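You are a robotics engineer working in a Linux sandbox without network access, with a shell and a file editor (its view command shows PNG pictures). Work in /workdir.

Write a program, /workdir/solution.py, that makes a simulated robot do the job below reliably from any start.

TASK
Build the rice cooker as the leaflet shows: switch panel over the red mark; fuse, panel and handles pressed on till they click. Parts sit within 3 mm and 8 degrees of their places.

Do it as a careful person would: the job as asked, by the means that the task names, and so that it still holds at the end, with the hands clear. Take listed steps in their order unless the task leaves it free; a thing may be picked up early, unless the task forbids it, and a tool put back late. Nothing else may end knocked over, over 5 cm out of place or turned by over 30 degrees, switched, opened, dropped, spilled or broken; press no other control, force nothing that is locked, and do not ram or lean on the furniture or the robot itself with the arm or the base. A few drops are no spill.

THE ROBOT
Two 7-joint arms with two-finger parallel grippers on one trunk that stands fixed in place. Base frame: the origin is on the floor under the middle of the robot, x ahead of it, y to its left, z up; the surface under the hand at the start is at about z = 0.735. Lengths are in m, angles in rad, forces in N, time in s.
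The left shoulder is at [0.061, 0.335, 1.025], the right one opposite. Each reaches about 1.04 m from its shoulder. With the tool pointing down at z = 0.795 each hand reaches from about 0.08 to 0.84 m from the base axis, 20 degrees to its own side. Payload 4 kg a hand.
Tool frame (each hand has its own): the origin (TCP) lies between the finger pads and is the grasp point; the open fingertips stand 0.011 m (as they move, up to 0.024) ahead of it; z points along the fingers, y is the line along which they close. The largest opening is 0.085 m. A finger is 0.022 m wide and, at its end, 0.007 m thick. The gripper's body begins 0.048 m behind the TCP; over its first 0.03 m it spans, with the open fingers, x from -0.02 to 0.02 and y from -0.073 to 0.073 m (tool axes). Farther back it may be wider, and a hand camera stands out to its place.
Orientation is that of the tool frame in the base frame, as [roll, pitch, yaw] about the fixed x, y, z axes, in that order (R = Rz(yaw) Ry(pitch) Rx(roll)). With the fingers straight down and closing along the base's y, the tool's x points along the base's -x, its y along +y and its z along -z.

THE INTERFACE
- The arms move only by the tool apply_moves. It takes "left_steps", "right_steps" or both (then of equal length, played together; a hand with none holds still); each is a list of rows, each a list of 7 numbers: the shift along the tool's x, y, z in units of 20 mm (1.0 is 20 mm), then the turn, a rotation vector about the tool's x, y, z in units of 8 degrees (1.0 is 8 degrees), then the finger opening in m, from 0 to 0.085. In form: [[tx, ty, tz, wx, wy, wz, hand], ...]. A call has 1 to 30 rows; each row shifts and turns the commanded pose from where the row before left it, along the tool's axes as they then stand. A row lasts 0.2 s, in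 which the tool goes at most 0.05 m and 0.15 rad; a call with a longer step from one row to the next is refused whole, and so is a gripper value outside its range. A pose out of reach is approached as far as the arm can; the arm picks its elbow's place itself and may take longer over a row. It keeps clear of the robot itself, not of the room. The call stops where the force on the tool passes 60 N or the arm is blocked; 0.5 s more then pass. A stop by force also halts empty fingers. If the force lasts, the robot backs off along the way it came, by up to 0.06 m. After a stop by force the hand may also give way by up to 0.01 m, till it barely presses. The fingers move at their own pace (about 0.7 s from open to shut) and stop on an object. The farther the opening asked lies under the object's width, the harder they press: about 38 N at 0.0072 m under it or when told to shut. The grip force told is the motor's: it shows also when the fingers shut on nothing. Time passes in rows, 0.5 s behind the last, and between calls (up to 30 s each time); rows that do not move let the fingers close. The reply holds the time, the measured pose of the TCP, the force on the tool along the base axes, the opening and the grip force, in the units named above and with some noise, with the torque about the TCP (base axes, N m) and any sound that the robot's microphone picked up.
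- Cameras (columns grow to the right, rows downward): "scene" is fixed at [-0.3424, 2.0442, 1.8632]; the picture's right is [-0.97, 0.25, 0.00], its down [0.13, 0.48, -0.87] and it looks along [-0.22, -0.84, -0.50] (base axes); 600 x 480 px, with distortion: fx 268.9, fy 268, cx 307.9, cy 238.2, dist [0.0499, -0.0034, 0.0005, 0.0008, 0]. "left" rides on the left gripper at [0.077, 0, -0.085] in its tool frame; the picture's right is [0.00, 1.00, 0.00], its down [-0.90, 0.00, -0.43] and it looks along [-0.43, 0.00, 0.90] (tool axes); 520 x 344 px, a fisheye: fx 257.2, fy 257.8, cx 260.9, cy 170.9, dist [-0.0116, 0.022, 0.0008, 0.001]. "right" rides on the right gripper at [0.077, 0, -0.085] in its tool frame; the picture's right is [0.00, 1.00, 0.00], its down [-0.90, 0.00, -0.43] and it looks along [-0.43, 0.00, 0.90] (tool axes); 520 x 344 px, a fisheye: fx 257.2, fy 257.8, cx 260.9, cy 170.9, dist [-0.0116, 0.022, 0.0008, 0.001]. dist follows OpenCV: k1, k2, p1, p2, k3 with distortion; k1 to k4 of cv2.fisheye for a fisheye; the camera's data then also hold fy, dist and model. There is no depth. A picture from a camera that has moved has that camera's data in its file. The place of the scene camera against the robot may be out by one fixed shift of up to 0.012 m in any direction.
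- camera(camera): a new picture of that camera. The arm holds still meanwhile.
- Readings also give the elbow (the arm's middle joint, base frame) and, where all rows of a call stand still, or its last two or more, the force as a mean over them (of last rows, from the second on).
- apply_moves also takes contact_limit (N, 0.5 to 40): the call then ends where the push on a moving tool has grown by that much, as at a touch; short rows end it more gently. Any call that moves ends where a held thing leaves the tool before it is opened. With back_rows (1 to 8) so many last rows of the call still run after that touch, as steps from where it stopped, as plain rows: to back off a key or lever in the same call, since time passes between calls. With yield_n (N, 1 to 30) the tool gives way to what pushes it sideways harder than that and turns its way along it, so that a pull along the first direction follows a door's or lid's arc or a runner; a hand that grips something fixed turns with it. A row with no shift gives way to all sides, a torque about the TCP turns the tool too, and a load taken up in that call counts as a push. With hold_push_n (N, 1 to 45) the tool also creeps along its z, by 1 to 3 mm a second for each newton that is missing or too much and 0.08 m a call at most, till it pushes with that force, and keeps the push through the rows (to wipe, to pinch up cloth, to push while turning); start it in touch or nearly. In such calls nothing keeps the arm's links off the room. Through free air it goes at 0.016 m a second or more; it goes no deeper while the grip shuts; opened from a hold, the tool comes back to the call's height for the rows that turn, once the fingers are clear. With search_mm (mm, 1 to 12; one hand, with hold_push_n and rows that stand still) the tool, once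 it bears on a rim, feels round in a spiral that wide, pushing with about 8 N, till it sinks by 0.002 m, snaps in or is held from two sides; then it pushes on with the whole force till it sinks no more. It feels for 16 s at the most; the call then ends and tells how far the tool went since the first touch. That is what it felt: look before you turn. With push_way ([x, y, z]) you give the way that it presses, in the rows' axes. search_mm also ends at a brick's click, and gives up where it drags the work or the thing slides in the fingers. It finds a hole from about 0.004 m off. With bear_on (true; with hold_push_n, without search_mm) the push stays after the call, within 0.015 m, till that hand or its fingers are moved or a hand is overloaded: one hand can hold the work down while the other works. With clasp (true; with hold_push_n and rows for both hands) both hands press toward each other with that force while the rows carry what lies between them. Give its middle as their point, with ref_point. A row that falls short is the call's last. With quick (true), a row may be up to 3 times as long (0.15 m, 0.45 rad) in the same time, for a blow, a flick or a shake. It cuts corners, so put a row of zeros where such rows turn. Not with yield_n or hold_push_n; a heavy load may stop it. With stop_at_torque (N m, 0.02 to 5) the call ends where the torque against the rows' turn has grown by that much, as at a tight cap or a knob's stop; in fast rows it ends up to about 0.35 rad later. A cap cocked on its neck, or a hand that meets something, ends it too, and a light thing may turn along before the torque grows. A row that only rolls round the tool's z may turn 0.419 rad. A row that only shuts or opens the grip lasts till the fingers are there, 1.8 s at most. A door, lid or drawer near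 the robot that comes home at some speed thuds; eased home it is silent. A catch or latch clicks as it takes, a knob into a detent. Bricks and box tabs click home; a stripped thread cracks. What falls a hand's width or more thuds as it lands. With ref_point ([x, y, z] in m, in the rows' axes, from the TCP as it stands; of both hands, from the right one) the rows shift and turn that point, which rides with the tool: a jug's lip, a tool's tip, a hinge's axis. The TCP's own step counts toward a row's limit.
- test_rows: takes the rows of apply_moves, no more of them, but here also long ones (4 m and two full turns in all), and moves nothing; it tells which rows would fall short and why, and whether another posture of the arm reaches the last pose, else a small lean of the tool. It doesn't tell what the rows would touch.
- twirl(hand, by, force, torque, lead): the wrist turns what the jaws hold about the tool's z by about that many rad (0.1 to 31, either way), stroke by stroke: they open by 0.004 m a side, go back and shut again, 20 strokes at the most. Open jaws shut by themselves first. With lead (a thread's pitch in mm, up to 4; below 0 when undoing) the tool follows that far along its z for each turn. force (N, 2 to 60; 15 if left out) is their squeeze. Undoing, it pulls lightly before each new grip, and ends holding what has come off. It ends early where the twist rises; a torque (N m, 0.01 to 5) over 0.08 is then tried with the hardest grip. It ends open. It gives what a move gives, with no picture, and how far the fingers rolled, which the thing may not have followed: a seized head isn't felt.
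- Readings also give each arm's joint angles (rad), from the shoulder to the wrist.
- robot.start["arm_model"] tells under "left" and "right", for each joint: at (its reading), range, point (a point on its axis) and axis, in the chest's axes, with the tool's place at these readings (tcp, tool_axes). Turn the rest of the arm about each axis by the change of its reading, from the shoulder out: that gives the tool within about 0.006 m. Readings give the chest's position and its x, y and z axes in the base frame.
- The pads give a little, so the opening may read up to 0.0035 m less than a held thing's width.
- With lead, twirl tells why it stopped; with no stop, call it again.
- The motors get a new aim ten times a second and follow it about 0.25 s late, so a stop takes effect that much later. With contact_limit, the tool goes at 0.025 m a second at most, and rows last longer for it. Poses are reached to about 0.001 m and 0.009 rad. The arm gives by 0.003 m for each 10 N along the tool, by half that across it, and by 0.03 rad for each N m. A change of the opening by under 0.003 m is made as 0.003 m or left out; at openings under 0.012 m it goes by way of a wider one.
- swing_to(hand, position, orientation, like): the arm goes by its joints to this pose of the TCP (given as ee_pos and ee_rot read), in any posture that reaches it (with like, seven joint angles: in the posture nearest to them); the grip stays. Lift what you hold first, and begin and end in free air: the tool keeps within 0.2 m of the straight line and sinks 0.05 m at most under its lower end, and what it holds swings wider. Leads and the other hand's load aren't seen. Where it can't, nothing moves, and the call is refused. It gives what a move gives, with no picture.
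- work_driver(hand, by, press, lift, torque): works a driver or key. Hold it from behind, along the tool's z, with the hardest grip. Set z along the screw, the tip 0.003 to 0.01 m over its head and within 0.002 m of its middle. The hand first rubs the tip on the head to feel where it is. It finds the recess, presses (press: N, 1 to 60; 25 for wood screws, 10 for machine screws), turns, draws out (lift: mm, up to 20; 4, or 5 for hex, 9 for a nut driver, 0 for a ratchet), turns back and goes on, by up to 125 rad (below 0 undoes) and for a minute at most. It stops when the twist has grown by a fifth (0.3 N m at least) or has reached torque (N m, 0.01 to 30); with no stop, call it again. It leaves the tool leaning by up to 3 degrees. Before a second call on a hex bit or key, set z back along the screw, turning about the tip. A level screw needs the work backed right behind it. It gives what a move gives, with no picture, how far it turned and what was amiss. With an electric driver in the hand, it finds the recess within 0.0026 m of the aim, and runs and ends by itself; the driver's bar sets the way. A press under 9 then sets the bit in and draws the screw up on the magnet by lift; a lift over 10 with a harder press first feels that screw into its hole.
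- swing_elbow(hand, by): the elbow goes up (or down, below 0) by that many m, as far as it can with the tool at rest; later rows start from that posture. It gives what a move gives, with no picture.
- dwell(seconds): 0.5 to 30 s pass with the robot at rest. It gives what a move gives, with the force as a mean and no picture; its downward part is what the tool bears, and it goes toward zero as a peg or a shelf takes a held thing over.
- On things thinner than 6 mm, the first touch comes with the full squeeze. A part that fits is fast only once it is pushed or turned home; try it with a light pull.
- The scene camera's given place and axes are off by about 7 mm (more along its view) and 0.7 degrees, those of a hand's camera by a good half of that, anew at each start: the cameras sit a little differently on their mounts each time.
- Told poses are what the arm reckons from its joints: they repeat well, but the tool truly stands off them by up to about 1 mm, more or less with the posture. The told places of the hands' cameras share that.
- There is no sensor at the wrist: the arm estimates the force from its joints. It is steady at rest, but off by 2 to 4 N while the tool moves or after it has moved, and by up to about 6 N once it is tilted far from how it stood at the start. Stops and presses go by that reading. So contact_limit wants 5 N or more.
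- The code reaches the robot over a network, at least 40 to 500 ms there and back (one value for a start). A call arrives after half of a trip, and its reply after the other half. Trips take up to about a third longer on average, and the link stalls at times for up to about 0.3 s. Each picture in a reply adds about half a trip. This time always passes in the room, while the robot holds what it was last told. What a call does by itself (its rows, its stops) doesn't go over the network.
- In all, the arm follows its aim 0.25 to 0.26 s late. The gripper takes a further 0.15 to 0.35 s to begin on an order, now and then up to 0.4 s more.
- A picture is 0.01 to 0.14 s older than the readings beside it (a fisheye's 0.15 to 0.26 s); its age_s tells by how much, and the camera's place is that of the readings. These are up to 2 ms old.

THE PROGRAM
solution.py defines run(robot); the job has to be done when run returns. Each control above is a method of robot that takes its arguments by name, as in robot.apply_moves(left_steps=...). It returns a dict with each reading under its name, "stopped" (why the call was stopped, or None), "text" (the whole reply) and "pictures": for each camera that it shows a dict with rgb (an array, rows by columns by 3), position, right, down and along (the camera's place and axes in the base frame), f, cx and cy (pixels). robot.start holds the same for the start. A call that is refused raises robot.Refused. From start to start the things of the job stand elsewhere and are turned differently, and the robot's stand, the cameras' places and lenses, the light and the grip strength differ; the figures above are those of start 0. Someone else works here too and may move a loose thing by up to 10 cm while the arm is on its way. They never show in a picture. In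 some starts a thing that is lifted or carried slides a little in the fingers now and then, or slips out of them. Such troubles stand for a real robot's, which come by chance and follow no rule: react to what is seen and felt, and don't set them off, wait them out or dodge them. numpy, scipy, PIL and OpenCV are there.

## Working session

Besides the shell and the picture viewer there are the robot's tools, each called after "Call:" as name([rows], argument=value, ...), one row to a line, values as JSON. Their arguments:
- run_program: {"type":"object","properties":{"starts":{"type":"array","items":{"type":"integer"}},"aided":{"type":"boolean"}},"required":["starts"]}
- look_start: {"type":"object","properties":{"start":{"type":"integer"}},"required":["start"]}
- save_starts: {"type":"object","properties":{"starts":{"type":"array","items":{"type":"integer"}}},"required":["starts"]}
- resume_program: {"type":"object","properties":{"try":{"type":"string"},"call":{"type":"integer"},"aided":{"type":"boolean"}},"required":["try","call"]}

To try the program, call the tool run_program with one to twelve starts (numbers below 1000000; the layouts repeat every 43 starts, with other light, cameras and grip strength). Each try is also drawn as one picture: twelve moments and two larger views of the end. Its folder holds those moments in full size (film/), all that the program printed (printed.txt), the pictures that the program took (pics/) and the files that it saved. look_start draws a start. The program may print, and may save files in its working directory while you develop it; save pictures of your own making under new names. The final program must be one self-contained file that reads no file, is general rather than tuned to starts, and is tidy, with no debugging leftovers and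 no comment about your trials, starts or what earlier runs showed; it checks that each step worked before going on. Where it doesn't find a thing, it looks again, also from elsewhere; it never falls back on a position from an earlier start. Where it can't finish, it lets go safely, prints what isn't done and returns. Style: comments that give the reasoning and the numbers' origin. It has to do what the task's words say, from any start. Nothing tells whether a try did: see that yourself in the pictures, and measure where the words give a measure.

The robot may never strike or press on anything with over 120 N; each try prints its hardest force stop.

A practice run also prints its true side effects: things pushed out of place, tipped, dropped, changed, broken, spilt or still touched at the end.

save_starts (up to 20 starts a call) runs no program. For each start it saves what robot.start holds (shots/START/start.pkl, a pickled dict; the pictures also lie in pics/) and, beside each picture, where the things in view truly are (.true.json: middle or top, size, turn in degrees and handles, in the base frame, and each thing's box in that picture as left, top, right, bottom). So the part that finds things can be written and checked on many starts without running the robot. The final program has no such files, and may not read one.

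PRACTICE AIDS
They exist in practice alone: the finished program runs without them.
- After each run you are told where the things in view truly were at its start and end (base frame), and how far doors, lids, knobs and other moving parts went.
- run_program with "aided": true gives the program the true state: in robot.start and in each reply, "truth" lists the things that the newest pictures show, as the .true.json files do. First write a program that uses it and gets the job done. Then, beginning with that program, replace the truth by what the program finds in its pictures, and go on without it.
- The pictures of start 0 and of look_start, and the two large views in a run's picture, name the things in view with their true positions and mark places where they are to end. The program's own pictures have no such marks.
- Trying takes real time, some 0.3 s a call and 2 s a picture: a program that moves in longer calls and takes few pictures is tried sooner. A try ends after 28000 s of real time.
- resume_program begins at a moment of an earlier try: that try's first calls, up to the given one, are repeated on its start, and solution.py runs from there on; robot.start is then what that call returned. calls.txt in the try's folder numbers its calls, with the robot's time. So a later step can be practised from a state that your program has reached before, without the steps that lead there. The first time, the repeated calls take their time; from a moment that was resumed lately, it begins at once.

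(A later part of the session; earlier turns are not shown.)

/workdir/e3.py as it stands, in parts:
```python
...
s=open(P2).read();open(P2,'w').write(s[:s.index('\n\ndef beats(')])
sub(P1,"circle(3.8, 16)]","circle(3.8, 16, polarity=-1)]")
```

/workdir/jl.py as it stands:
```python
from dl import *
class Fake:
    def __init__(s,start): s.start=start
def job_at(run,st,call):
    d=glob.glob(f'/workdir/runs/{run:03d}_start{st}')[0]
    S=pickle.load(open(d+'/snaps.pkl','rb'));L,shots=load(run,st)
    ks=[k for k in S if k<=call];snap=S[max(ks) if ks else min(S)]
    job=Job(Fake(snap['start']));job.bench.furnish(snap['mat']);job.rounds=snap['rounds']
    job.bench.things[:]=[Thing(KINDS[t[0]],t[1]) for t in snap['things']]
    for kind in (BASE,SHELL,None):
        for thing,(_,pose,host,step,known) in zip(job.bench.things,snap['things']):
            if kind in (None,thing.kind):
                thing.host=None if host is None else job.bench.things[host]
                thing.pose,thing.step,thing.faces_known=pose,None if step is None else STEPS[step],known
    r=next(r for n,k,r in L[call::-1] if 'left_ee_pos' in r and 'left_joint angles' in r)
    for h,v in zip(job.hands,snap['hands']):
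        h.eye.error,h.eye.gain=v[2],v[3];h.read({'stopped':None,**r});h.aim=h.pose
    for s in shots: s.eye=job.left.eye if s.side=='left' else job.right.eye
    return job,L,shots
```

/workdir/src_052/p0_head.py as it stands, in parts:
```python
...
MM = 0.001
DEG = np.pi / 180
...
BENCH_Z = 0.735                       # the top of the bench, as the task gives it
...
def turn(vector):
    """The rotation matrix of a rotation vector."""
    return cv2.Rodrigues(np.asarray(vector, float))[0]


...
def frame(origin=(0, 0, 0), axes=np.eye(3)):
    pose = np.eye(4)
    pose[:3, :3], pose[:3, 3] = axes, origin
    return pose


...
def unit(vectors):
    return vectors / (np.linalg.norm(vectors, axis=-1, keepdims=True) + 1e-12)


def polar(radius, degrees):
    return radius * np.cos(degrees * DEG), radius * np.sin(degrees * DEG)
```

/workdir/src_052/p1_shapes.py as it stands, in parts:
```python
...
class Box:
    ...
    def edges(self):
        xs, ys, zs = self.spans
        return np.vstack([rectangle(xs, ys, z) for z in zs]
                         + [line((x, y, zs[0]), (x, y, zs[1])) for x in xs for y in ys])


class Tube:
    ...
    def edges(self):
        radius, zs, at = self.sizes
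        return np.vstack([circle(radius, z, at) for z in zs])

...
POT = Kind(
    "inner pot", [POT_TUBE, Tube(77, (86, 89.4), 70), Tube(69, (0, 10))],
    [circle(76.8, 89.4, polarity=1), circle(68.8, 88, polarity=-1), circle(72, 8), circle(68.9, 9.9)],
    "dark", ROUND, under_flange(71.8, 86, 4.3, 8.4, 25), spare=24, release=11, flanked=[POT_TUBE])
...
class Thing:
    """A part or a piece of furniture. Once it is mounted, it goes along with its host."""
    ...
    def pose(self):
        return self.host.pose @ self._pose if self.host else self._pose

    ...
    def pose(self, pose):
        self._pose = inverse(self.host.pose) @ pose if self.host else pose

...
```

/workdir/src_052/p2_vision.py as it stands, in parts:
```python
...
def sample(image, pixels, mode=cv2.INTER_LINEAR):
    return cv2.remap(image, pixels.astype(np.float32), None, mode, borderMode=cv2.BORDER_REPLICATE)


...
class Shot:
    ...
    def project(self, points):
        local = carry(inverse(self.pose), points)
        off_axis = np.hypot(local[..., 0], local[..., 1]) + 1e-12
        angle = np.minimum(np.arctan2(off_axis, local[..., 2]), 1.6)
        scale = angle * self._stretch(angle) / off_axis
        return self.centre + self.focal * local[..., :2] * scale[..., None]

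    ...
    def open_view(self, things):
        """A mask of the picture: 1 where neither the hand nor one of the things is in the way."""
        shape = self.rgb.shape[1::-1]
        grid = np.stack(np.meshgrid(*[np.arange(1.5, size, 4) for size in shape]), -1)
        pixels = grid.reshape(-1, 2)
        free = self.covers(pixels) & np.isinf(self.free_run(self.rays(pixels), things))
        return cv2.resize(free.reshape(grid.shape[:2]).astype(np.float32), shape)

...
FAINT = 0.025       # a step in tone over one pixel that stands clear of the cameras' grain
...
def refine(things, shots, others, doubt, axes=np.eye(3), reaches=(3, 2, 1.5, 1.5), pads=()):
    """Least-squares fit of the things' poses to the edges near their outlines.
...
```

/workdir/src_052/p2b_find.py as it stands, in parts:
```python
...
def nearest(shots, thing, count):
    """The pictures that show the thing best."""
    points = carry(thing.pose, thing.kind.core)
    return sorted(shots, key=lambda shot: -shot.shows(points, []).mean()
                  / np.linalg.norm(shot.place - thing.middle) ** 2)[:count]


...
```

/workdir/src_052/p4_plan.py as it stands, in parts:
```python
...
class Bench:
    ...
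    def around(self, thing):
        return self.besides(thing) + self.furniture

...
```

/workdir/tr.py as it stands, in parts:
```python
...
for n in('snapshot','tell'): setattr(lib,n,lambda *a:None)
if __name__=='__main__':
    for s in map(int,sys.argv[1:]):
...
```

View /workdir/v/a.png

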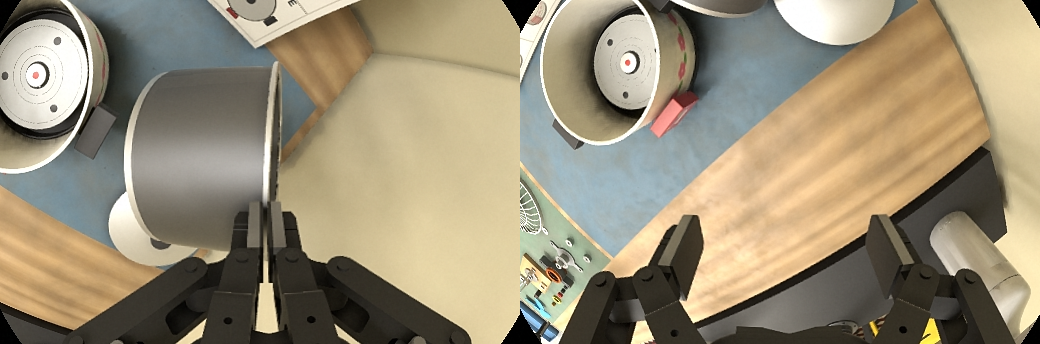

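```bash
cd /workdir && cat dl.py | head -60; sed -n 1,150p src/p1_shapes.py
```

```text
from lib import *
import pickle,glob,time
from mont import mont
np.set_printoptions(precision=4,suppress=True,linewidth=200)
def load(run,start='*'):
    d=glob.glob(f'/workdir/runs/{run:03d}_start{start}')[0]
    L=pickle.load(open(d+'/log.pkl','rb'))
    eyes={'left':Eye(),'right':Eye()};shots=[];last=None
    for i,(n,k,r) in enumerate(L):
        if 'left_opening' in r: last=r
        for h in('left','right'):
            if h in r.get('pictures',{}):
                s=Shot(r['pictures'][h],eyes[h],raised(frame(last[h+'_ee_pos'],Rotation.from_euler('xyz',last[h+'_ee_rot']).as_matrix()),-SAG),last[h+'_opening']);s.side=h;s.truth=r.get('truth');s.call=i;shots.append(s)
    return L,shots
NAMES={'rice cooker base':BASE,'ceramic post':POST,'switch arm':LEVER,'sensor spring':SPRING,'heating plate':PLATE,'pot sensor':SENSOR,'rice cooker shell':SHELL,'inner pot':POT,'rice cooker lid':LID,'thermal fuse':FUSE,'switch panel':PANEL,'side handle':HANDLE}
def truths(shots):
    out=[]
    for s in shots:
        for t in s.truth or []:
            if t['name'] in NAMES and not any(o['name']==t['name'] and np.linalg.norm(np.subtract(o['centre'],t['centre']))<.01 for o in out): out.append(t)
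    return out
def draw(shot,things,scale=2,others=None,col=(0,255,0)):
    im=cv2.resize(shot.rgb[...,::-1],None,fx=scale,fy=scale,interpolation=cv2.INTER_CUBIC)
    for t in things:
        e=shot.edges_of(t,[o for o in (others or things) if o is not t])
        if len(e):
            for p in shot.project(carry(t.pose,e[:,:3])):
                cv2.circle(im,tuple(np.round(((p+.5)*scale-.5)*16).astype(int)),10,col,-1,cv2.LINE_AA,4)
    return im

SURVEYS=[(9,2)]+[(10,s) for s in (0,3,4,5,14,15,17,18)]
def from_truth(t):
    k=NAMES[t['name']];yaw=t['yaw']*DEG;c=np.array(t['centre'])
    if k is HANDLE: yaw+=np.pi/2
    rest=turn(np.pi/2*X) if t['tilt']>45 else np.eye(3)
    ax=turn(yaw*Z)@rest
    return Thing(k,frame(c-ax@((k.low+k.high)/2),ax))
def on_bench(t):
    t.pose[2,3]+=BENCH_Z-carry(t.pose,t.kind.skin)[:,2].min();return t
def err(th,T):
    t=min((t for t in T if t.kind is th.kind),key=lambda t:np.linalg.norm(t.middle-th.middle))
    a=min(apart(t.pose@s,th.pose)[1] for s in th.kind.alike)/DEG
    return (th.middle-t.middle)/MM,a
def old(run,eyes):
    log,_=pickle.load(open(f'/workdir/runs/{run:03d}_start0/log.pkl','rb'));out=[]
    for name,cam,pic,rd,tr in log:
        s=Shot(pic,eyes[cam],rd[cam+'_opening']);s.name=name;s.side=cam;s.truth=tr;out.append(s)
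    return out
def crop(shot,things,centre,half=70,scale=4,others=None,gamma=1,dots=True):
    c=shot.project(np.array(centre)); x0,y0=int(c[0])-half,int(c[1])-half
    M=np.array([[scale,0,-scale*x0+(scale-1)/2],[0,scale,-scale*y0+(scale-1)/2]],float)
    im=cv2.warpAffine((255*(shot.rgb[...,::-1]/255)**gamma).astype(np.uint8),M,(2*half*scale,)*2,flags=cv2.INTER_CUBIC)
    for t in things if dots else []:
        e=shot.edges_of(t,[o for o in (others or things) if o is not t])
        if len(e):
            for p in shot.project(carry(t.pose,e[:,:3])):
                cv2.circle(im,tuple(np.round((M@[*p,1])*16).astype(int)),14,(0,255,0),-1,cv2.LINE_AA,4)
    return im
KINDS={k.name:k for k in COUNTS}
def notes(run,start='*'):

# ---------------------------------------------------------------- shapes (built from millimetres)
# An edge sample is a row of seven numbers: a point, the tangent there, and a polarity:
# +1 where the inside of the outline is the brighter side, -1 the darker, 0 if it varies.

def line(start, end, polarity=0):
    start, end = np.array(start) * MM, np.array(end) * MM
    count = int(np.clip(np.linalg.norm(end - start) / (2 * MM), 3, 16))
    share = (np.arange(count)[:, None] + 1) / (count + 1)
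    return np.c_[start + share * (end - start), np.tile([*unit(end - start), polarity], (count, 1))]


def circle(radius, z, at=(0, 0), polarity=0):
    count = int(np.clip(3 * radius, 12, 90))
    angle = np.arange(count) * 2 * np.pi / count
    cos, sin, one = np.cos(angle), np.sin(angle), np.ones(count)
    return np.c_[np.c_[at[0] + radius * cos, at[1] + radius * sin, z * one] * MM,
                 -sin, cos, 0 * one, polarity * one]


def rectangle(xs, ys, z, polarity=0):
    corners = [(xs[0], ys[0], z), (xs[1], ys[0], z), (xs[1], ys[1], z), (xs[0], ys[1], z)]
    return np.vstack([line(corners[i - 1], corners[i], polarity) for i in range(4)])


def slab(low, high, eye, rays):
    """Where rays enter and leave the space between two values of each coordinate."""
    rays = np.where(np.abs(rays) < 1e-9, 1e-9, rays)
    first, second = (low - eye) / rays, (high - eye) / rays
    return np.minimum(first, second), np.maximum(first, second)


SKIN = 0.3 * MM     # rays meet a solid this far under its surface, so it does not hide its own edges


class Box:
    def __init__(self, xs, ys, zs):
        self.spans = [sorted(xs), sorted(ys), sorted(zs)]
        self.low, self.high = np.array(self.spans).T * MM

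    def distance(self, points):
        out = np.maximum(self.low - points, points - self.high)
        return np.linalg.norm(np.maximum(out, 0), axis=1) + np.minimum(out.max(1), 0)

    def hit(self, eye, rays):
        """How far each ray goes before it meets the solid."""
        enter, leave = slab(self.low + SKIN, self.high - SKIN, eye, rays)
        enter, leave = enter.max(1), leave.min(1)
        return np.where((enter < leave) & (leave > 0), enter, np.inf)

    def top(self, polarity):
        xs, ys, zs = self.spans
        return rectangle(xs, ys, zs[1], polarity)

    def edges(self):
        xs, ys, zs = self.spans
        return np.vstack([rectangle(xs, ys, z) for z in zs]
                         + [line((x, y, zs[0]), (x, y, zs[1])) for x in xs for y in ys])


class Tube:
    """An upright cylinder, with a bore or without."""

    def __init__(self, radius, zs, bore=0, at=(0, 0)):
        self.sizes = radius, zs, at
        self.radius, self.bore, self.at = radius * MM, bore * MM, np.array(at) * MM
        self.low = np.r_[self.at - self.radius, zs[0] * MM]
        self.high = np.r_[self.at + self.radius, zs[1] * MM]

    def distance(self, points):
        radius = np.linalg.norm(points[:, :2] - self.at, axis=1)
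        across = np.maximum(radius - self.radius, self.bore - radius if self.bore else -1)
        along = np.maximum(self.low[2] - points[:, 2], points[:, 2] - self.high[2])
        return (np.hypot(np.maximum(across, 0), np.maximum(along, 0))
                + np.minimum(np.maximum(across, along), 0))

    def _within(self, radius, eye, rays):
        offset = eye[:2] - self.at
        square = (rays[:, :2] ** 2).sum(1) + 1e-12
        middle = -rays[:, :2] @ offset / square
        rest = middle ** 2 - (offset @ offset - radius ** 2) / square
        half = np.where(rest > 0, np.sqrt(np.abs(rest)), -np.inf)
        return middle - half, middle + half

    def hit(self, eye, rays):
        enter, leave = slab(self.low[2] + SKIN, self.high[2] - SKIN, eye[2], rays[:, 2])
        near, far = self._within(self.radius - SKIN, eye, rays)
        enter, leave = np.maximum(enter, near), np.minimum(leave, far)
        if self.bore:
            near, far = self._within(self.bore + SKIN, eye, rays)
            enter = np.where((near < enter) & (enter < far), far, enter)
        return np.where((enter < leave) & (leave > 0), enter, np.inf)

    def edges(self):
        radius, zs, at = self.sizes
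        return np.vstack([circle(radius, z, at) for z in zs])

    def flanks(self, eye):
        """The two straight lines of its outline, seen from the eye."""
        radius, zs, at = self.sizes
        offset = eye[:2] - self.at
        heading = np.arctan2(offset[1], offset[0])
        spread = np.arccos(min(1, self.radius / np.linalg.norm(offset)))
        feet = [np.add(at, polar(radius, (heading + side * spread) / DEG)) for side in (-1, 1)]
        return np.vstack([line((*foot, zs[0]), (*foot, zs[1])) for foot in feet])


# A line along which the fingers may close. Costs weigh the planner's choices against each other:
# 1 is about as bad as leaning the hand by 20 degrees, or as 3 mm less room for the fingers.
Pinch = namedtuple("Pinch", "point direction width cost")
# On the face with this normal, the light points outshine the dark ones by this contrast (in the
# log of one colour channel), at one of these shifts along y. The light ones are taken at the
# percentile 50 + spread, the dark ones at 50 - spread.
Mark = namedtuple("Mark", "normal light dark channel contrast size spread shifts", defaults=(25, [0]))


class Kind:
    """A sort of part, upright, with the origin in the middle of its underside.

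    solids:  what the hand must keep clear of, and what hides other things
    edges:   what the cameras see of it; flanked are the tubes whose sides show as well
    folds:   how many turns about its axis leave it the same; a round part counts as having 24
    flips:   whether it is the same upside down
    pinches: where the fingers may close
    bite:    how far under its top the fingertips may reach, in mm
    rests:   the ways it can lie on the bench besides upright
    spare:   how much wider than the part the fingers come down, in mm
    release: how far they open to let it go, in mm
    marks:   what tells apart the faces that its outline leaves alike
    sole:    edges of its underside that show well only when it does not lie on them
    """

    def __init__(self, name, solids, edges, colour, folds, pinches=(), bite=0, spare=12, release=6,
                 flanked=(), flips=False, rests=(), marks=(), sole=()):
        self.name, self.solids, self.colour = name, solids, colour
        self.flanked, self.marks, self.sole = flanked, marks, sole
        self.edges = np.vstack(edges)
        self.low = np.min([solid.low for solid in solids], axis=0)
        self.high = np.max([solid.high for solid in solids], axis=0)
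        self.middle = np.r_[0, 0, self.high[2] / 2]
        self.folds, self.round, self.rests = folds, folds == ROUND, [np.eye(3), *rests]
        self.alike = [spin(2 * np.pi * i / folds) for i in range(folds)]
        if flips:
            over = frame(2 * self.middle, turn(np.pi * X))
            self.alike += [pose @ over for pose in self.alike]
        self.pinches, self.bite, self.spare, self.release = pinches, bite * MM, spare * MM, release * MM
        # The skin is a set of points on its edges, the core one of points within it.
        self.skin = np.vstack([solid.edges()[::2, :3] for solid in solids])
        self.reach = np.linalg.norm(self.skin - self.middle, axis=1).max()
        cloud = np.random.default_rng(0).uniform(self.low, self.high, (3000, 3))
```

```bash
cd /workdir && cat > t111.py <<'EOF'
from jl import *
import sys
def edge_votes(kind, places, shots):
    pairs=np.triu_indices(3)
    votes, weight = 0, 1.5
    for shot in shots:
        tones = cv2.GaussianBlur(shot.tones(kind).mean(-1), (0, 0), 0.7)
        slope = np.dstack([cv2.Sobel(tones, -1, 1 - i, i, scale=1 / 8) for i in range(2)])
        pixels = np.dstack(np.meshgrid(*map(np.arange, tones.shape[::-1])))
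        rays = shot.rays(pixels)
        across = unit(shot.rays(pixels + unit(slope)) - rays)
        along = np.cross(rays, across)
        square = (slope ** 2).sum(-1, keepdims=True)
        field = along[..., pairs[0]] * along[..., pairs[1]] - across[..., pairs[0]] * across[..., pairs[1]]
        field = cv2.GaussianBlur(np.float32(field * square / (square + (FAINT/2) ** 2)), (0, 0), SIG)
        at = shot.project(places.reshape(len(places), -1, 3))
        seen = sample(shot.open_view([]), at)[..., None]
        votes, weight = votes + seen * np.dstack([sample(field[..., i], at) for i in range(6)]), weight + seen
    return (votes / weight).reshape(*places.shape[:3], 6)
SIG=2.5
def leaning(kind, corners, shots, count):
    cell=8*MM
    low,high=np.r_[corners[0],BENCH_Z],np.r_[corners[1],BENCH_Z+0.24]
    places=np.stack(np.meshgrid(*map(np.arange,low,high,[cell]*3),indexing='ij'),-1)
    t0=time.time()
    votes=np.pad(edge_votes(kind,places,shots),[(11,11)]*3+[(0,0)])
    print('votes',time.time()-t0)
    rim=kind.edges[:90:3];pairs=np.triu_indices(3)
    tilts=[turn(np.r_[polar(t*DEG,b),0]) for t in range(0,91,9) for b in np.linspace(0,360,int(40*np.sin(t*DEG))+1,endpoint=False)]
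    best,which=np.zeros(places.shape[:3],np.float32),np.zeros(places.shape[:3],int)
    for k,axes in enumerate(tilts):
        offs=np.round(rim[:,:2]@axes[:,:2].T/cell).astype(int)+11
        tang=rim[:,3:6]@axes.T
        w=np.float32(tang[:,pairs[0]]*tang[:,pairs[1]]*(2-np.eye(3))[pairs])
        score=0
        for o,ww in zip(offs,w):
            score=score+votes[tuple(map(slice,o,o+best.shape))]@ww
        which[score>best]=k;best=np.maximum(best,score)
    print('tilts',len(tilts),time.time()-t0)
    from scipy.ndimage import maximum_filter
    peaks=np.argwhere((best==maximum_filter(best,3))&(best>0))
    peaks=sorted(map(tuple,peaks),key=lambda p:-best[p])[:count]
    return [(best[p]/len(rim),Thing(kind,frame(places[p],tilts[which[p]])@frame(-rim[0,2]*Z))) for p in peaks]
if __name__=='__main__':
  for st,c0,c1 in((352,748,767),(362,724,743)):
    job,L,shots=job_at(54,st,c0)
    sh=[s for s in shots if c0<=s.call<=c1]
    print(st,len(sh),[ (t['centre'],t['tilt']) for t in sh[-3].truth if t['name']=='inner pot'])
    others=[t for t in job.around(None) if t.kind is not POT]
    for sc,t in leaning(POT,job.bench.corners,sh,12):
        m0=t.middle;a0=np.arccos(t.pose[2,2])/DEG
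        ns=nearest(sh,t,5)
        refine([t],ns,others,[10*MM]*3+[8*DEG]*3,reaches=(12,8,6,4,3,2))
        f=refine([t],ns,others,[3*MM]*3+[5*DEG]*3)
        print(round(sc,3),np.round(m0/MM),round(a0),'->',np.round(t.middle/MM),round(np.arccos(t.pose[2,2])/DEG),np.round(f,2))
EOF
python t111.py
```

```text
352 10 [([0.671, -0.096, 0.872], 33)]
votes 1.6536264419555664
tilts 282 16.284765005111694
0.315 [ 466. -277.  698.] 0 -> [ 447. -279.  704.] 15 [  0.18 478.  ]
0.229 [678. -93. 863.] 27 -> [671. -96. 872.] 32 [   0.75 1041.  ]
0.189 [659. -95. 811.] 9 -> [656. -88. 822.] 6 [   0.11 1080.  ]
0.181 [679. -90. 852.] 18 -> [675. -88. 862.] 19 [   0.15 1076.  ]
0.158 [340.  35. 763.] 36 -> [320.  44. 743.] 34 [  0.18 754.  ]
0.157 [356.  19. 771.] 36 -> [325.  31. 747.] 33 [  0.18 772.  ]
0.157 [766. -19. 773.] 54 -> [774. -16. 766.] 53 [  0.21 562.  ]
0.155 [356.  35. 771.] 36 -> [324.  38. 746.] 33 [  0.18 761.  ]
0.154 [766.  -3. 773.] 54 -> [772.  -7. 769.] 53 [  0.19 597.  ]
0.147 [ 699. -111.  764.] 18 -> [ 699. -105.  749.] 15 [  0.12 485.  ]
0.146 [778.  -5. 779.] 63 -> [777.  -6. 781.] 62 [  0.24 477.  ]
0.141 [ 703. -124.  747.] 36 -> [ 698. -115.  745.] 16 [  0.08 378.  ]
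362 9 [([0.611, -0.299, 0.818], 56)]
votes 2.240426778793335
tilts 282 15.506970643997192
0.412 [ 608. -122.  714.] 0 -> [ 606. -124.  725.] 6 [  0.47 514.  ]
0.355 [ 608. -122.  810.] 0 -> [ 606. -124.  809.] 12 [  0.31 850.  ]
0.291 [601. -95. 775.] 27 -> [600. -97. 762.] 23 [  0.24 730.  ]
0.191 [ 288. -144.  783.] 45 -> [ 277. -153.  790.] 42 [  0.27 755.  ]
0.188 [ 288. -176.  783.] 45 -> [ 291. -182.  804.] 42 [  0.22 676.  ]
0.183 [ 288. -192.  783.] 45 -> [ 289. -193.  802.] 42 [  0.21 657.  ]
0.174 [ 509. -376.  699.] 9 -> [ 512. -375.  698.] 2 [  0.43 284.  ]
0.17 [ 712. -120.  759.] 45 -> [ 721. -132.  758.] 46 [  0.17 667.  ]
0.166 [ 607. -115.  851.] 36 -> [ 610. -121.  846.] 34 [  0.24 830.  ]
0.163 [287. -55. 783.] 45 -> [294. -48. 803.] 48 [  0.12 395.  ]
0.16 [ 600. -128.  879.] 45 -> [ 604. -130.  880.] 44 [  0.22 779.  ]
0.157 [ 606. -100.  815.] 27 -> [ 609. -104.  794.] 25 [  0.22 802.  ]
```

```bash
cd /workdir && python - <<'EOF'
from jl import *
job,L,shots=job_at(54,362,724)
sh=[s for s in shots if 724<=s.call<=761]
ims=[cv2.resize(s.rgb[...,::-1],None,fx=.65,fy=.65,interpolation=cv2.INTER_AREA) for s in sh]
ims+= [ims[0]*0]*(-len(ims)%4)
cv2.imwrite('v/a.png',np.vstack([np.hstack(ims[i:i+4]) for i in range(0,len(ims),4)]))
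print([s.call for s in sh])
EOF
```

```text
[724, 726, 728, 730, 732, 735, 737, 739, 742, 745, 747, 749, 751, 754, 756, 758, 760, 761]
```

View /workdir/v/a.png

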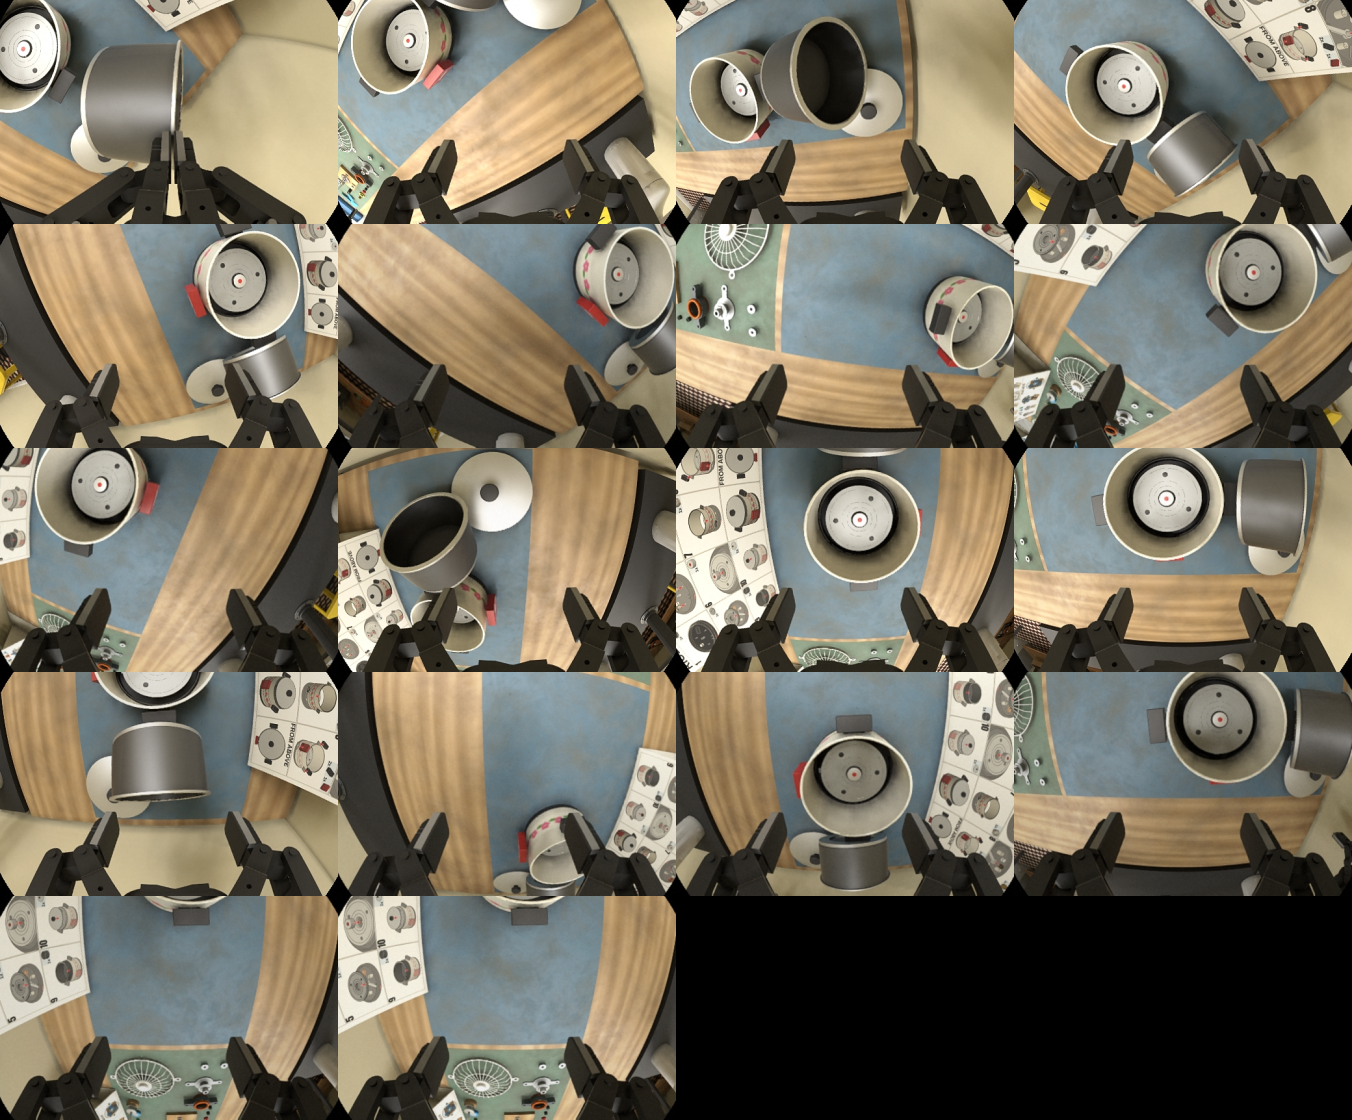

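```bash
cd /workdir && grep -l "pot has slipped\|lid has slipped" runs/*/dev.txt; for f in $(grep -l "pot has slipped\|lid has slipped" runs/*/dev.txt | grep -v 054_); do echo == $f; grep -B5 -A12 "pot has slipped\|lid has slipped" $f | grep -v "   still\|check" | cut -c1-170 | head -18; done
```

```text
runs/021_start51/dev.txt
runs/023_start50/dev.txt
runs/024_start88/dev.txt
runs/024_start89/dev.txt
runs/024_start91/dev.txt
runs/027_start144/dev.txt
runs/032_start190/dev.txt
runs/033_start27/dev.txt
runs/049_start293/dev.txt
runs/049_start302/dev.txt
runs/053_start317/dev.txt
runs/054_start352/dev.txt
runs/054_start362/dev.txt
== runs/021_start51/dev.txt
  [684] host shell 0.84/428 d[-0.4  0.1  0. ] r[ 0.   0.  -0.1] | t-e [0.1 0.8 0. ] tilt 0
  [690] loose lid 0.91/128 d[-0.2  0.2  0. ] r[0. 0. 0.] | t-e [-0.4 -0.1  0. ] tilt 0
  [695] load lid 0.89/107 d[ 0.3 -0.2  0.7] r[-0.3 -0.2  0. ] | t-e [-0.1 -0.3 -0.9] tilt 0
DROP lid hover [667. -94. 921.]
the lid has slipped out of the fingers; looking again
  search lid [(np.float64(0.62), 665, -93, 877)]
  found lid 0.62 [665. -93. 877.] [0. 0. 1.]
  [725] host shell 0.66/145 d[1.6 2.5 0. ] r[0. 0. 3.] | t-e [-0.7 -1.6  0. ] tilt 0
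  [725] host lid 0.94/145 d[ 1.6 -0.2  0. ] r[ 0.  0. -0.] | t-e [-0.5  0.5  0. ] tilt 0
  [730] host shell 0.90/112 d[-0.5 -1.9  0. ] r[0.  0.  0.5] | t-e [-0.2  0.5  0. ] tilt 0
  [730] host lid 0.93/145 d[-0.  0.  0.] r[ 0.  0. -0.] | t-e [-0.5  0.5  0. ] tilt 0
  centre lid [1.6 1. ] [ 1.2 -1. ] [1.4 0. ]
  [735] host lid 0.98/52 d[0.1 0.4 0. ] r[ 0.  0. -0.] | t-e [-0.6  0.1  0. ] tilt 0
== runs/023_start50/dev.txt
  [713] host shell 0.78/441 d[-0.  1.  0.] r[0.  0.  0.2] | t-e [ 0.8 -0.2  0. ] tilt 0
  [719] loose lid 0.79/137 d[-1.1  0.8  0. ] r[0. 0. 0.] | t-e [ 0.2 -0.8  0. ] tilt 0
  [724] load lid 0.91/125 d[-0.3 -0.1  1.3] r[-0.2 -0.1  0. ] | t-e [ 0.5  0.6 -1.2] tilt 0
DROP lid hover [ 615. -104.  920.]
the lid has slipped out of the fingers; looking again
  [745] still shell 0.47/2575 d[-0.9 -1.2  0. ] r[ 0.   0.  -0.3] | t-e [1.7 1.  0. ] tilt 0
  search lid [(0.83, 614, -106, 876, 0), (0.83, 614, -106, 876, 0)]
  found lid 0.83 [ 614. -106.  876.] [0. 0. 1.]
  [751] host shell 0.58/190 d[2.2 3.5 0. ] r[ 0.   0.  -0.6] | t-e [-0.5 -2.6  0. ] tilt 0
  [751] host lid 0.94/145 d[1.3 1.  0. ] r[ 0.  0. -0.] | t-e [ 0.1 -0.3  1.2] tilt 0
  [756] host shell 0.82/159 d[-1.1 -2.9  0. ] r[0.  0.  0.7] | t-e [0.5 0.4 0. ] tilt 0
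  [756] host lid 0.99/145 d[-0.1 -0.4  0. ] r[ 0.  0. -0.] | t-e [0.2 0.  1.2] tilt 0
  centre lid [1.2 1.5] [ 0.2 -1. ] [0.7 0.2]
The rice cooker is built.
== runs/024_start88/dev.txt
  [549] loose pot 0.82/252 d[0.  0.1 0. ] r[0. 0. 0.] | t-e [ 0.7 -0.1  0.3] tilt 0
  [554] load pot 0.78/193 d[-0.2  0.3  0. ] r[-0.2  0.   0. ] | t-e [0.2 0.8 0.7] tilt 0
DROP inner pot 0.49 [ 691. -299.  920.]
    [556] apply_moves  {'heard': 'thud'}
the inner pot has slipped out of the fingers; looking again
  [580] still shell 0.73/1656 d[0.1 1.8 0. ] r[0.  0.  0.7] | t-e [0.2 0.2 0. ] tilt 0
  search inner pot [(0.85, 655, -278, 780, 0), (0.34, 637, -92, 819, 0), (0.06, 533, -201, 780, 0)]
  found inner pot 0.85 [ 655. -278.  780.] [0. 0. 1.]
  [586] host plate 0.96/168 d[0.2 0.5 0. ] r[ 0.  0. -0.] | t-e [-0.2  0.7 -0.2] tilt 0
  [586] host shell 0.74/306 d[0.8 0.9 0. ] r[ 0.  0. -0.] | t-e [-0.5 -0.7  0. ] tilt 0
  [591] host plate 0.97/172 d[-0.5 -0.5  0. ] r[0. 0. 0.] | t-e [ 0.3  1.2 -0.2] tilt 0
  [591] host shell 0.82/323 d[-0.3 -1.2  0. ] r[0.  0.  0.1] | t-e [-0.3  0.6  0. ] tilt 0
  centre shell [ 0.2 -2.2] [ 0.  -1.4] [ 0.1 -1.8]
--
  [708] loose lid 0.92/129 d[-0.7 -0.6  0. ] r[0. 0. 0.] | t-e [0.6 0.4 0. ] tilt 0
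  [713] load lid 0.92/109 d[ 0.1 -0.1  1.1] r[-0.2 -0.3  0. ] | t-e [ 0.9  0.1 -1.5] tilt 0
DROP lid 0.55 [ 530. -286.  897.]
    [715] apply_moves  {'heard': 'thud'}
== runs/024_start89/dev.txt
  [550] host shell 0.74/377 d[-0.9  0.3  0. ] r[ 0.   0.  -0.1] | t-e [ 1.8 -0.4  0. ] tilt 0
  [555] loose pot 0.86/250 d[-0.2  0.3  0. ] r[0. 0. 0.] | t-e [ 1.  -0.7  0.3] tilt 0
  [560] load pot 0.76/192 d[ 0.4 -0.7  1. ] r[0.8 0.1 0. ] | t-e [0.3 1.4 0. ] tilt 1
DROP inner pot 0.57 [ 663. -240.  919.]
the inner pot has slipped out of the fingers; looking again
  [584] still shell 0.65/1664 d[0.6 0.7 0. ] r[ 0.   0.  -1.2] | t-e [ 0.1 -0.3  0. ] tilt 0
  search inner pot [(0.8, 663, -247, 780, 0), (0.37, 605, -81, 819, 0)]
  found inner pot 0.80 [ 663. -247.  780.] [0. 0. 1.]
  [590] host plate 0.97/169 d[-0.2  0.5  0. ] r[ 0.   0.  -0.2] | t-e [-0.2 -0.3 -0.2] tilt 0
  [590] host shell 0.64/307 d[-0.   1.3  0. ] r[0.  0.  0.1] | t-e [ 0.1 -1.6  0. ] tilt 0
  [595] host plate 0.96/168 d[-0.2 -0.5  0. ] r[0.  0.  0.1] | t-e [ 0.   0.2 -0.2] tilt 0
  [595] host shell 0.74/325 d[-0.3 -1.4  0. ] r[0.  0.  0.1] | t-e [ 0.5 -0.1  0. ] tilt 0
  centre shell [ 0.9 -1.1] [ 1.  -0.2] [ 0.9 -0.7]
== runs/024_start91/dev.txt
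  [778] loose pot 0.91/255 d[ 0.7 -0.2  0. ] r[0. 0. 0.] | t-e [0.6 0.4 0.3] tilt 0
  [783] load pot 0.82/196 d[ 0.7 -1.8  1.1] r[1.7 0.  0. ] | t-e [ 0.1 -0.2  0.9] tilt 2
DROP inner pot 0.53 [ 677. -291.  920.]
    [785] apply_moves  {'heard': 'thud'}
the inner pot has slipped out of the fingers; looking again
  [807] still shell 0.76/2026 d[-1.3  2.9  0. ] r[0. 0. 0.] | t-e [ 0.3 -0.1  0. ] tilt 0
  search inner pot [(0.91, 664, -292, 780, 0), (0.32, 610, -100, 819, 0)]
  found inner pot 0.91 [ 664. -292.  780.] [0. 0. 1.]
  [813] host plate 0.98/169 d[0.2 1.  0. ] r[ 0.  0. -0.] | t-e [ 0.   0.2 -0.2] tilt 0
  [813] host shell 0.95/292 d[0.4 0.5 0. ] r[ 0.   0.  -0.1] | t-e [-0.  -0.5  0. ] tilt 0
  [818] host plate 0.98/185 d[-0.3 -0.7  0. ] r[ 0.   0.  -0.1] | t-e [ 0.3  0.9 -0.2] tilt 0
  [818] host shell 0.94/317 d[-0.1 -1.   0. ] r[0.  0.  0.1] | t-e [0.1 0.5 0. ] tilt 0
  centre shell [ 1.5 -1.6] [ 1.2 -1.3] [ 1.4 -1.5]
== runs/027_start144/dev.txt
  [570] host shell 0.83/372 d[-0.5  0.5  0. ] r[ 0.  0. -0.] | t-e [0.5 0.4 0. ] tilt 0
  [575] loose pot 0.87/255 d[0.4 0.4 0. ] r[0. 0. 0.] | t-e [ 0.8 -0.7  0.3] tilt 0
  [580] load pot 0.84/195 d[-0.6 -3.5  2.7] r[3.  0.2 0. ] | t-e [0.3 0.8 0.2] tilt 3
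    [581] apply_moves stopped in row 3 (right hand): the held thing left the tool; the commanded pose is now the measured one {'open': (0.0847, 0.0)}
the inner pot has slipped out of the fingers; looking again
  [602] still shell 0.80/1533 d[1.3 0.2 0. ] r[0.  0.  0.2] | t-e [-0.8  0.3  0. ] tilt 0
  search inner pot [(0.9, 632, -323, 780, 0), (0.37, 624, -106, 819, 0), (0.37, 624, -106, 819, 0), (0.09, 530, -220, 780, 0)]
  found inner pot 0.90 [ 632. -323.  780.] [0. 0. 1.]
  [608] host shell 0.79/326 d[-0.7  0.8  0. ] r[ 0.   0.  -0.2] | t-e [-0.1 -0.6  0. ] tilt 0
  [608] host plate 0.99/172 d[-0.9  0.5  0. ] r[ 0.   0.  -0.3] | t-e [-0.3 -0.5 -0.2] tilt 0
  [613] host shell 0.73/304 d[ 0.  -1.5  0. ] r[0.  0.  0.1] | t-e [-0.1  0.9  0. ] tilt 0
  [613] host plate 0.94/175 d[-0.5 -0.6  0. ] r[ 0.  0. -0.] | t-e [ 0.2  0.1 -0.2] tilt 0
  centre shell [-0.3 -0.5] [-0.8  0.4] [-0.6 -0. ]
[613] t=1164 inner pot SEAT right w8 [ 632. -323.  780.] h-135 l25 -> [ 623. -103.  780.] h-132 l25
== runs/032_start190/dev.txt
  [646] host shell 0.88/436 d[ 0.3 -0.2  0. ] r[ 0.   0.  -0.1] | t-e [-0.4  1.1  0. ] tilt 0
  [652] loose lid 0.95/129 d[-0.5 -0.1  0. ] r[0. 0. 0.] | t-e [ 0.3 -0.2  0. ] tilt 0
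  [657] load lid 0.94/109 d[-0.3 -0.2  1. ] r[-0.1 -0.5  0. ] | t-e [ 0.  -0.  -0.7] tilt 0
    [658] apply_moves stopped in row 3 (right hand): the held thing left the tool; the commanded pose is now the measured one {'heard': 'thud', 'open': (0.0851, 0.0218)}
the lid has slipped out of the fingers; looking again
  [679] still shell 0.77/2041 d[-1.2  0.7  0. ] r[0. 0. 0.] | t-e [0.8 0.5 0. ] tilt 0
  search lid [(0.95, 507, -372, 756, 0), (0.35, 607, -124, 877, 0), (0.35, 607, -124, 877, 0)]
  found lid 0.95 [ 507. -372.  756.] [0. 0. 1.]
[679] t=1097 lid SEAT right w30 [ 507. -372.  756.] h90 l0 -> [ 606. -126.  856.] h93 l0
  [685] host shell 0.78/440 d[ 0.9 -0.2  0. ] r[ 0.   0.  -0.3] | t-e [-0.1  0.7  0. ] tilt 0
  [692] loose lid 0.95/130 d[ 0.1 -0.5  0. ] r[0. 0. 0.] | t-e [0.7 0.4 0. ] tilt 0
  [697] load lid 0.93/109 d[-0.6 -0.   1.4] r[-0.1  1.6 -0. ] | t-e [-0.3 -0.4 -1.6] tilt 0
  [701] load lid 0.91/109 d[-0.1 -0.1  0.2] r[-0.1  0.   0. ] | t-e [ 0.6 -0.4 -1.5] tilt 2
  [701] host shell 0.83/127 d[-0.2  0.9  0. ] r[0.  0.  0.3] | t-e [ 0.1 -0.2  0. ] tilt 0
  lower -0.4 False
== runs/033_start27/dev.txt
  [616] host shell 0.80/382 d[-0.6  0.6  0. ] r[0.  0.  0.2] 
  [622] loose pot 0.79/252 d[-0.2  0.4  0. ] r[0. 0. 0.] 
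  [627] load pot 0.70/194 d[-0.1 -2.3  3. ] r[2.  0.2 0. ] 
    [629] apply_moves stopped in row 4 (right hand): the held thing left the tool; the commanded pose is now the measured one {'heard': 'thud', 'open': (0.0853, 0.0)}
the inner pot has slipped out of the fingers; looking again
  [650] still shell 0.84/2049 d[-0.9  0.7  0. ] r[ 0.   0.  -0.9] 
  search inner pot [(0.79, 672, -237, 780, 0), (0.25, 635, -81, 819, 0)]
  found inner pot 0.79 [ 672. -237.  780.] [0. 0. 1.]
  [656] host shell 0.83/321 d[1.1 0.7 0. ] r[0. 0. 0.] 
  [656] host plate 0.76/172 d[ 1.5 -0.7  0. ] r[0.  0.  0.6] 
  [661] host shell 0.78/382 d[ 0.1 -1.1  0. ] r[ 0.   0.  -0.1] 
  [661] host plate 0.94/173 d[-0.4  0.1  0. ] r[0.  0.  0.1] 
  centre shell [ 0.9 -1.3] [ 0.4 -0. ] [ 0.7 -0.6]
== runs/049_start293/dev.txt
  [721] host shell 0.76/351 d[-0.4  0.9  0. ] r[ 0.   0.  -0.1] | t-e [1.3 1.  0. ] tilt 0
  [726] loose pot 0.83/254 d[0.2 0.2 0. ] r[0. 0. 0.] | t-e [ 1.5 -0.7  0.3] tilt 0
  [731] load pot 0.76/193 d[ 0.1 -5.2  6.8] r[4.8 0.1 0. ] | t-e [ 0.8  0.2 -1.9] tilt 5
    [732] apply_moves stopped in row 3 (right hand): the held thing left the tool; the commanded pose is now the measured one {'open': (0.0852, 0.0)}
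the inner pot has slipped out of the fingers; looking again
  [754] still shell 0.80/2015 d[0.5 0.5 0. ] r[0.  0.  0.1] | t-e [0.8 0.5 0. ] tilt 0
  search inner pot [(0.82, 665, -330, 780, 0), (0.25, 625, -87, 819, 0)]
  found inner pot 0.82 [ 665. -330.  780.] [0. 0. 1.]
  [760] host shell 0.61/332 d[-0.   0.5  0. ] r[ 0.   0.  -0.1] | t-e [ 0.9 -0.   0. ] tilt 0
  [760] host plate 0.98/176 d[-0.2 -0.   0. ] r[ 0.   0.  -0.1] | t-e [ 0.1  0.9 -0.2] tilt 0
  [765] host shell 0.61/309 d[-0.1 -1.6  0. ] r[0.  0.  0.2] | t-e [1.  1.6 0. ] tilt 0
  [765] host plate 0.97/187 d[-0.5 -0.   0. ] r[0.  0.  0.1] | t-e [ 0.6  0.9 -0.2] tilt 0
  centre shell [ 0.3 -0.5] [-0.1  1.1] [0.1 0.3]
[765] t=1455 inner pot SEAT right w8 [ 665. -330.  780.] h-135 l25 -> [620. -89. 780.] h-132 l25
== runs/049_start302/dev.txt
  [588] host shell 0.99/271 d[-0.7  0.6  0. ] r[0.  0.  0.2] | t-e [-0.1  0.3  0. ] tilt 0
  [594] loose pot 0.95/247 d[-0.4  0.5  0. ] r[0. 0. 0.] | t-e [-0.4 -0.5  0.3] tilt 0
  [599] load pot 0.82/188 d[ 0.8  0.2 -0.4] r[-0.  0.  0.] | t-e [-0.6  0.4  1.2] tilt 0
    [600] apply_moves stopped in row 3 (right hand): the held thing left the tool; the commanded pose is now the measured one {'open': (0.0848, 0.0)}
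the inner pot has slipped out of the fingers; looking again
  [621] still shell 0.86/1453 d[ 0.6 -0.4  0. ] r[ 0.   0.  -0.2] | t-e [-0.6  0.8  0. ] tilt 0
  search inner pot [(0.91, 674, -334, 780, 0), (0.35, 598, -160, 819, 0), (0.34, 598, -159, 819, 0)]
  found inner pot 0.91 [ 674. -334.  780.] [0. 0. 1.]
  [627] host shell 0.97/310 d[0.  0.5 0. ] r[ 0.  0. -0.] | t-e [-0.6  0.3  0. ] tilt 0
  [627] host plate 0.98/180 d[-0.6  0.7  0. ] r[0.  0.  0.3] | t-e [-0.2  0.1 -0.2] tilt 0
  [632] host shell 0.95/310 d[ 0.5 -0.6  0. ] r[ 0.  0. -0.] | t-e [-1.1  0.9  0. ] tilt 0
  [632] host plate 0.98/173 d[ 0.3 -0.2  0. ] r[0. 0. 0.] | t-e [-0.6  0.4 -0.2] tilt 0
  centre shell [-0.  -0.3] [-0.1  0.1] [-0.1 -0.1]
[633] t=1131 inner pot SEAT right w8 [ 674. -334.  780.] h-120 l25 -> [ 597. -162.  780.] h-118 l25
== runs/053_start317/dev.txt
  [711] host shell 0.85/462 d[0.2 0.1 0. ] r[0.  0.  0.1] | t-e [ 0.9 -0.2 -0. ] tilt 0
  [717] loose lid 0.91/129 d[-0.3 -0.3  0. ] r[0. 0. 0.] | t-e [ 0.5 -0.4  0. ] tilt 0
    [721] apply_moves stopped in row 7 (right hand): the held thing left the tool; the commanded pose is now the measured one {'open': (0.0851, 0.0221)}
the lid has slipped out of the fingers; looking again
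  [744] still shell 0.64/2540 d[-0.7  0.6  0. ] r[ 0.   0.  -0.1] | t-e [ 1.6 -0.8 -0. ] tilt 0
  search lid [(0.9, 535, -388, 756, 0), (0.36, 628, -109, 877, 0), (0.13, 515, -233, 756, 0)]
  found lid 0.90 [ 535. -388.  756.] [0. 0. 1.]
[745] t=1506 lid SEAT right w30 [ 535. -388.  756.] h60 l0 -> [ 626. -110.  856.] h55 l0
  [751] host shell 0.67/461 d[ 1.3 -1.   0. ] r[ 0.   0.  -0.6] | t-e [ 0.3  0.1 -0. ] tilt 0
  [757] loose lid 0.94/131 d[0.4 0.2 0. ] r[0. 0. 0.] | t-e [ 0.3 -0.6  0. ] tilt 0
  [762] load lid 0.81/110 d[-0.2  0.1  1.4] r[0.  0.3 0. ] | t-e [ 0.5 -0.2 -0.8] tilt 0
  [766] load lid 0.77/110 d[-0.   0.   0.2] r[ 0.1 -0.  -0. ] | t-e [ 0.4 -0.3 -1.7] tilt 0
  [766] host shell 0.90/151 d[1. 1. 0.] r[ 0.   0.  -0.3] | t-e [-0.8 -1.  -0. ] tilt 0
  lower -0.5 False
```

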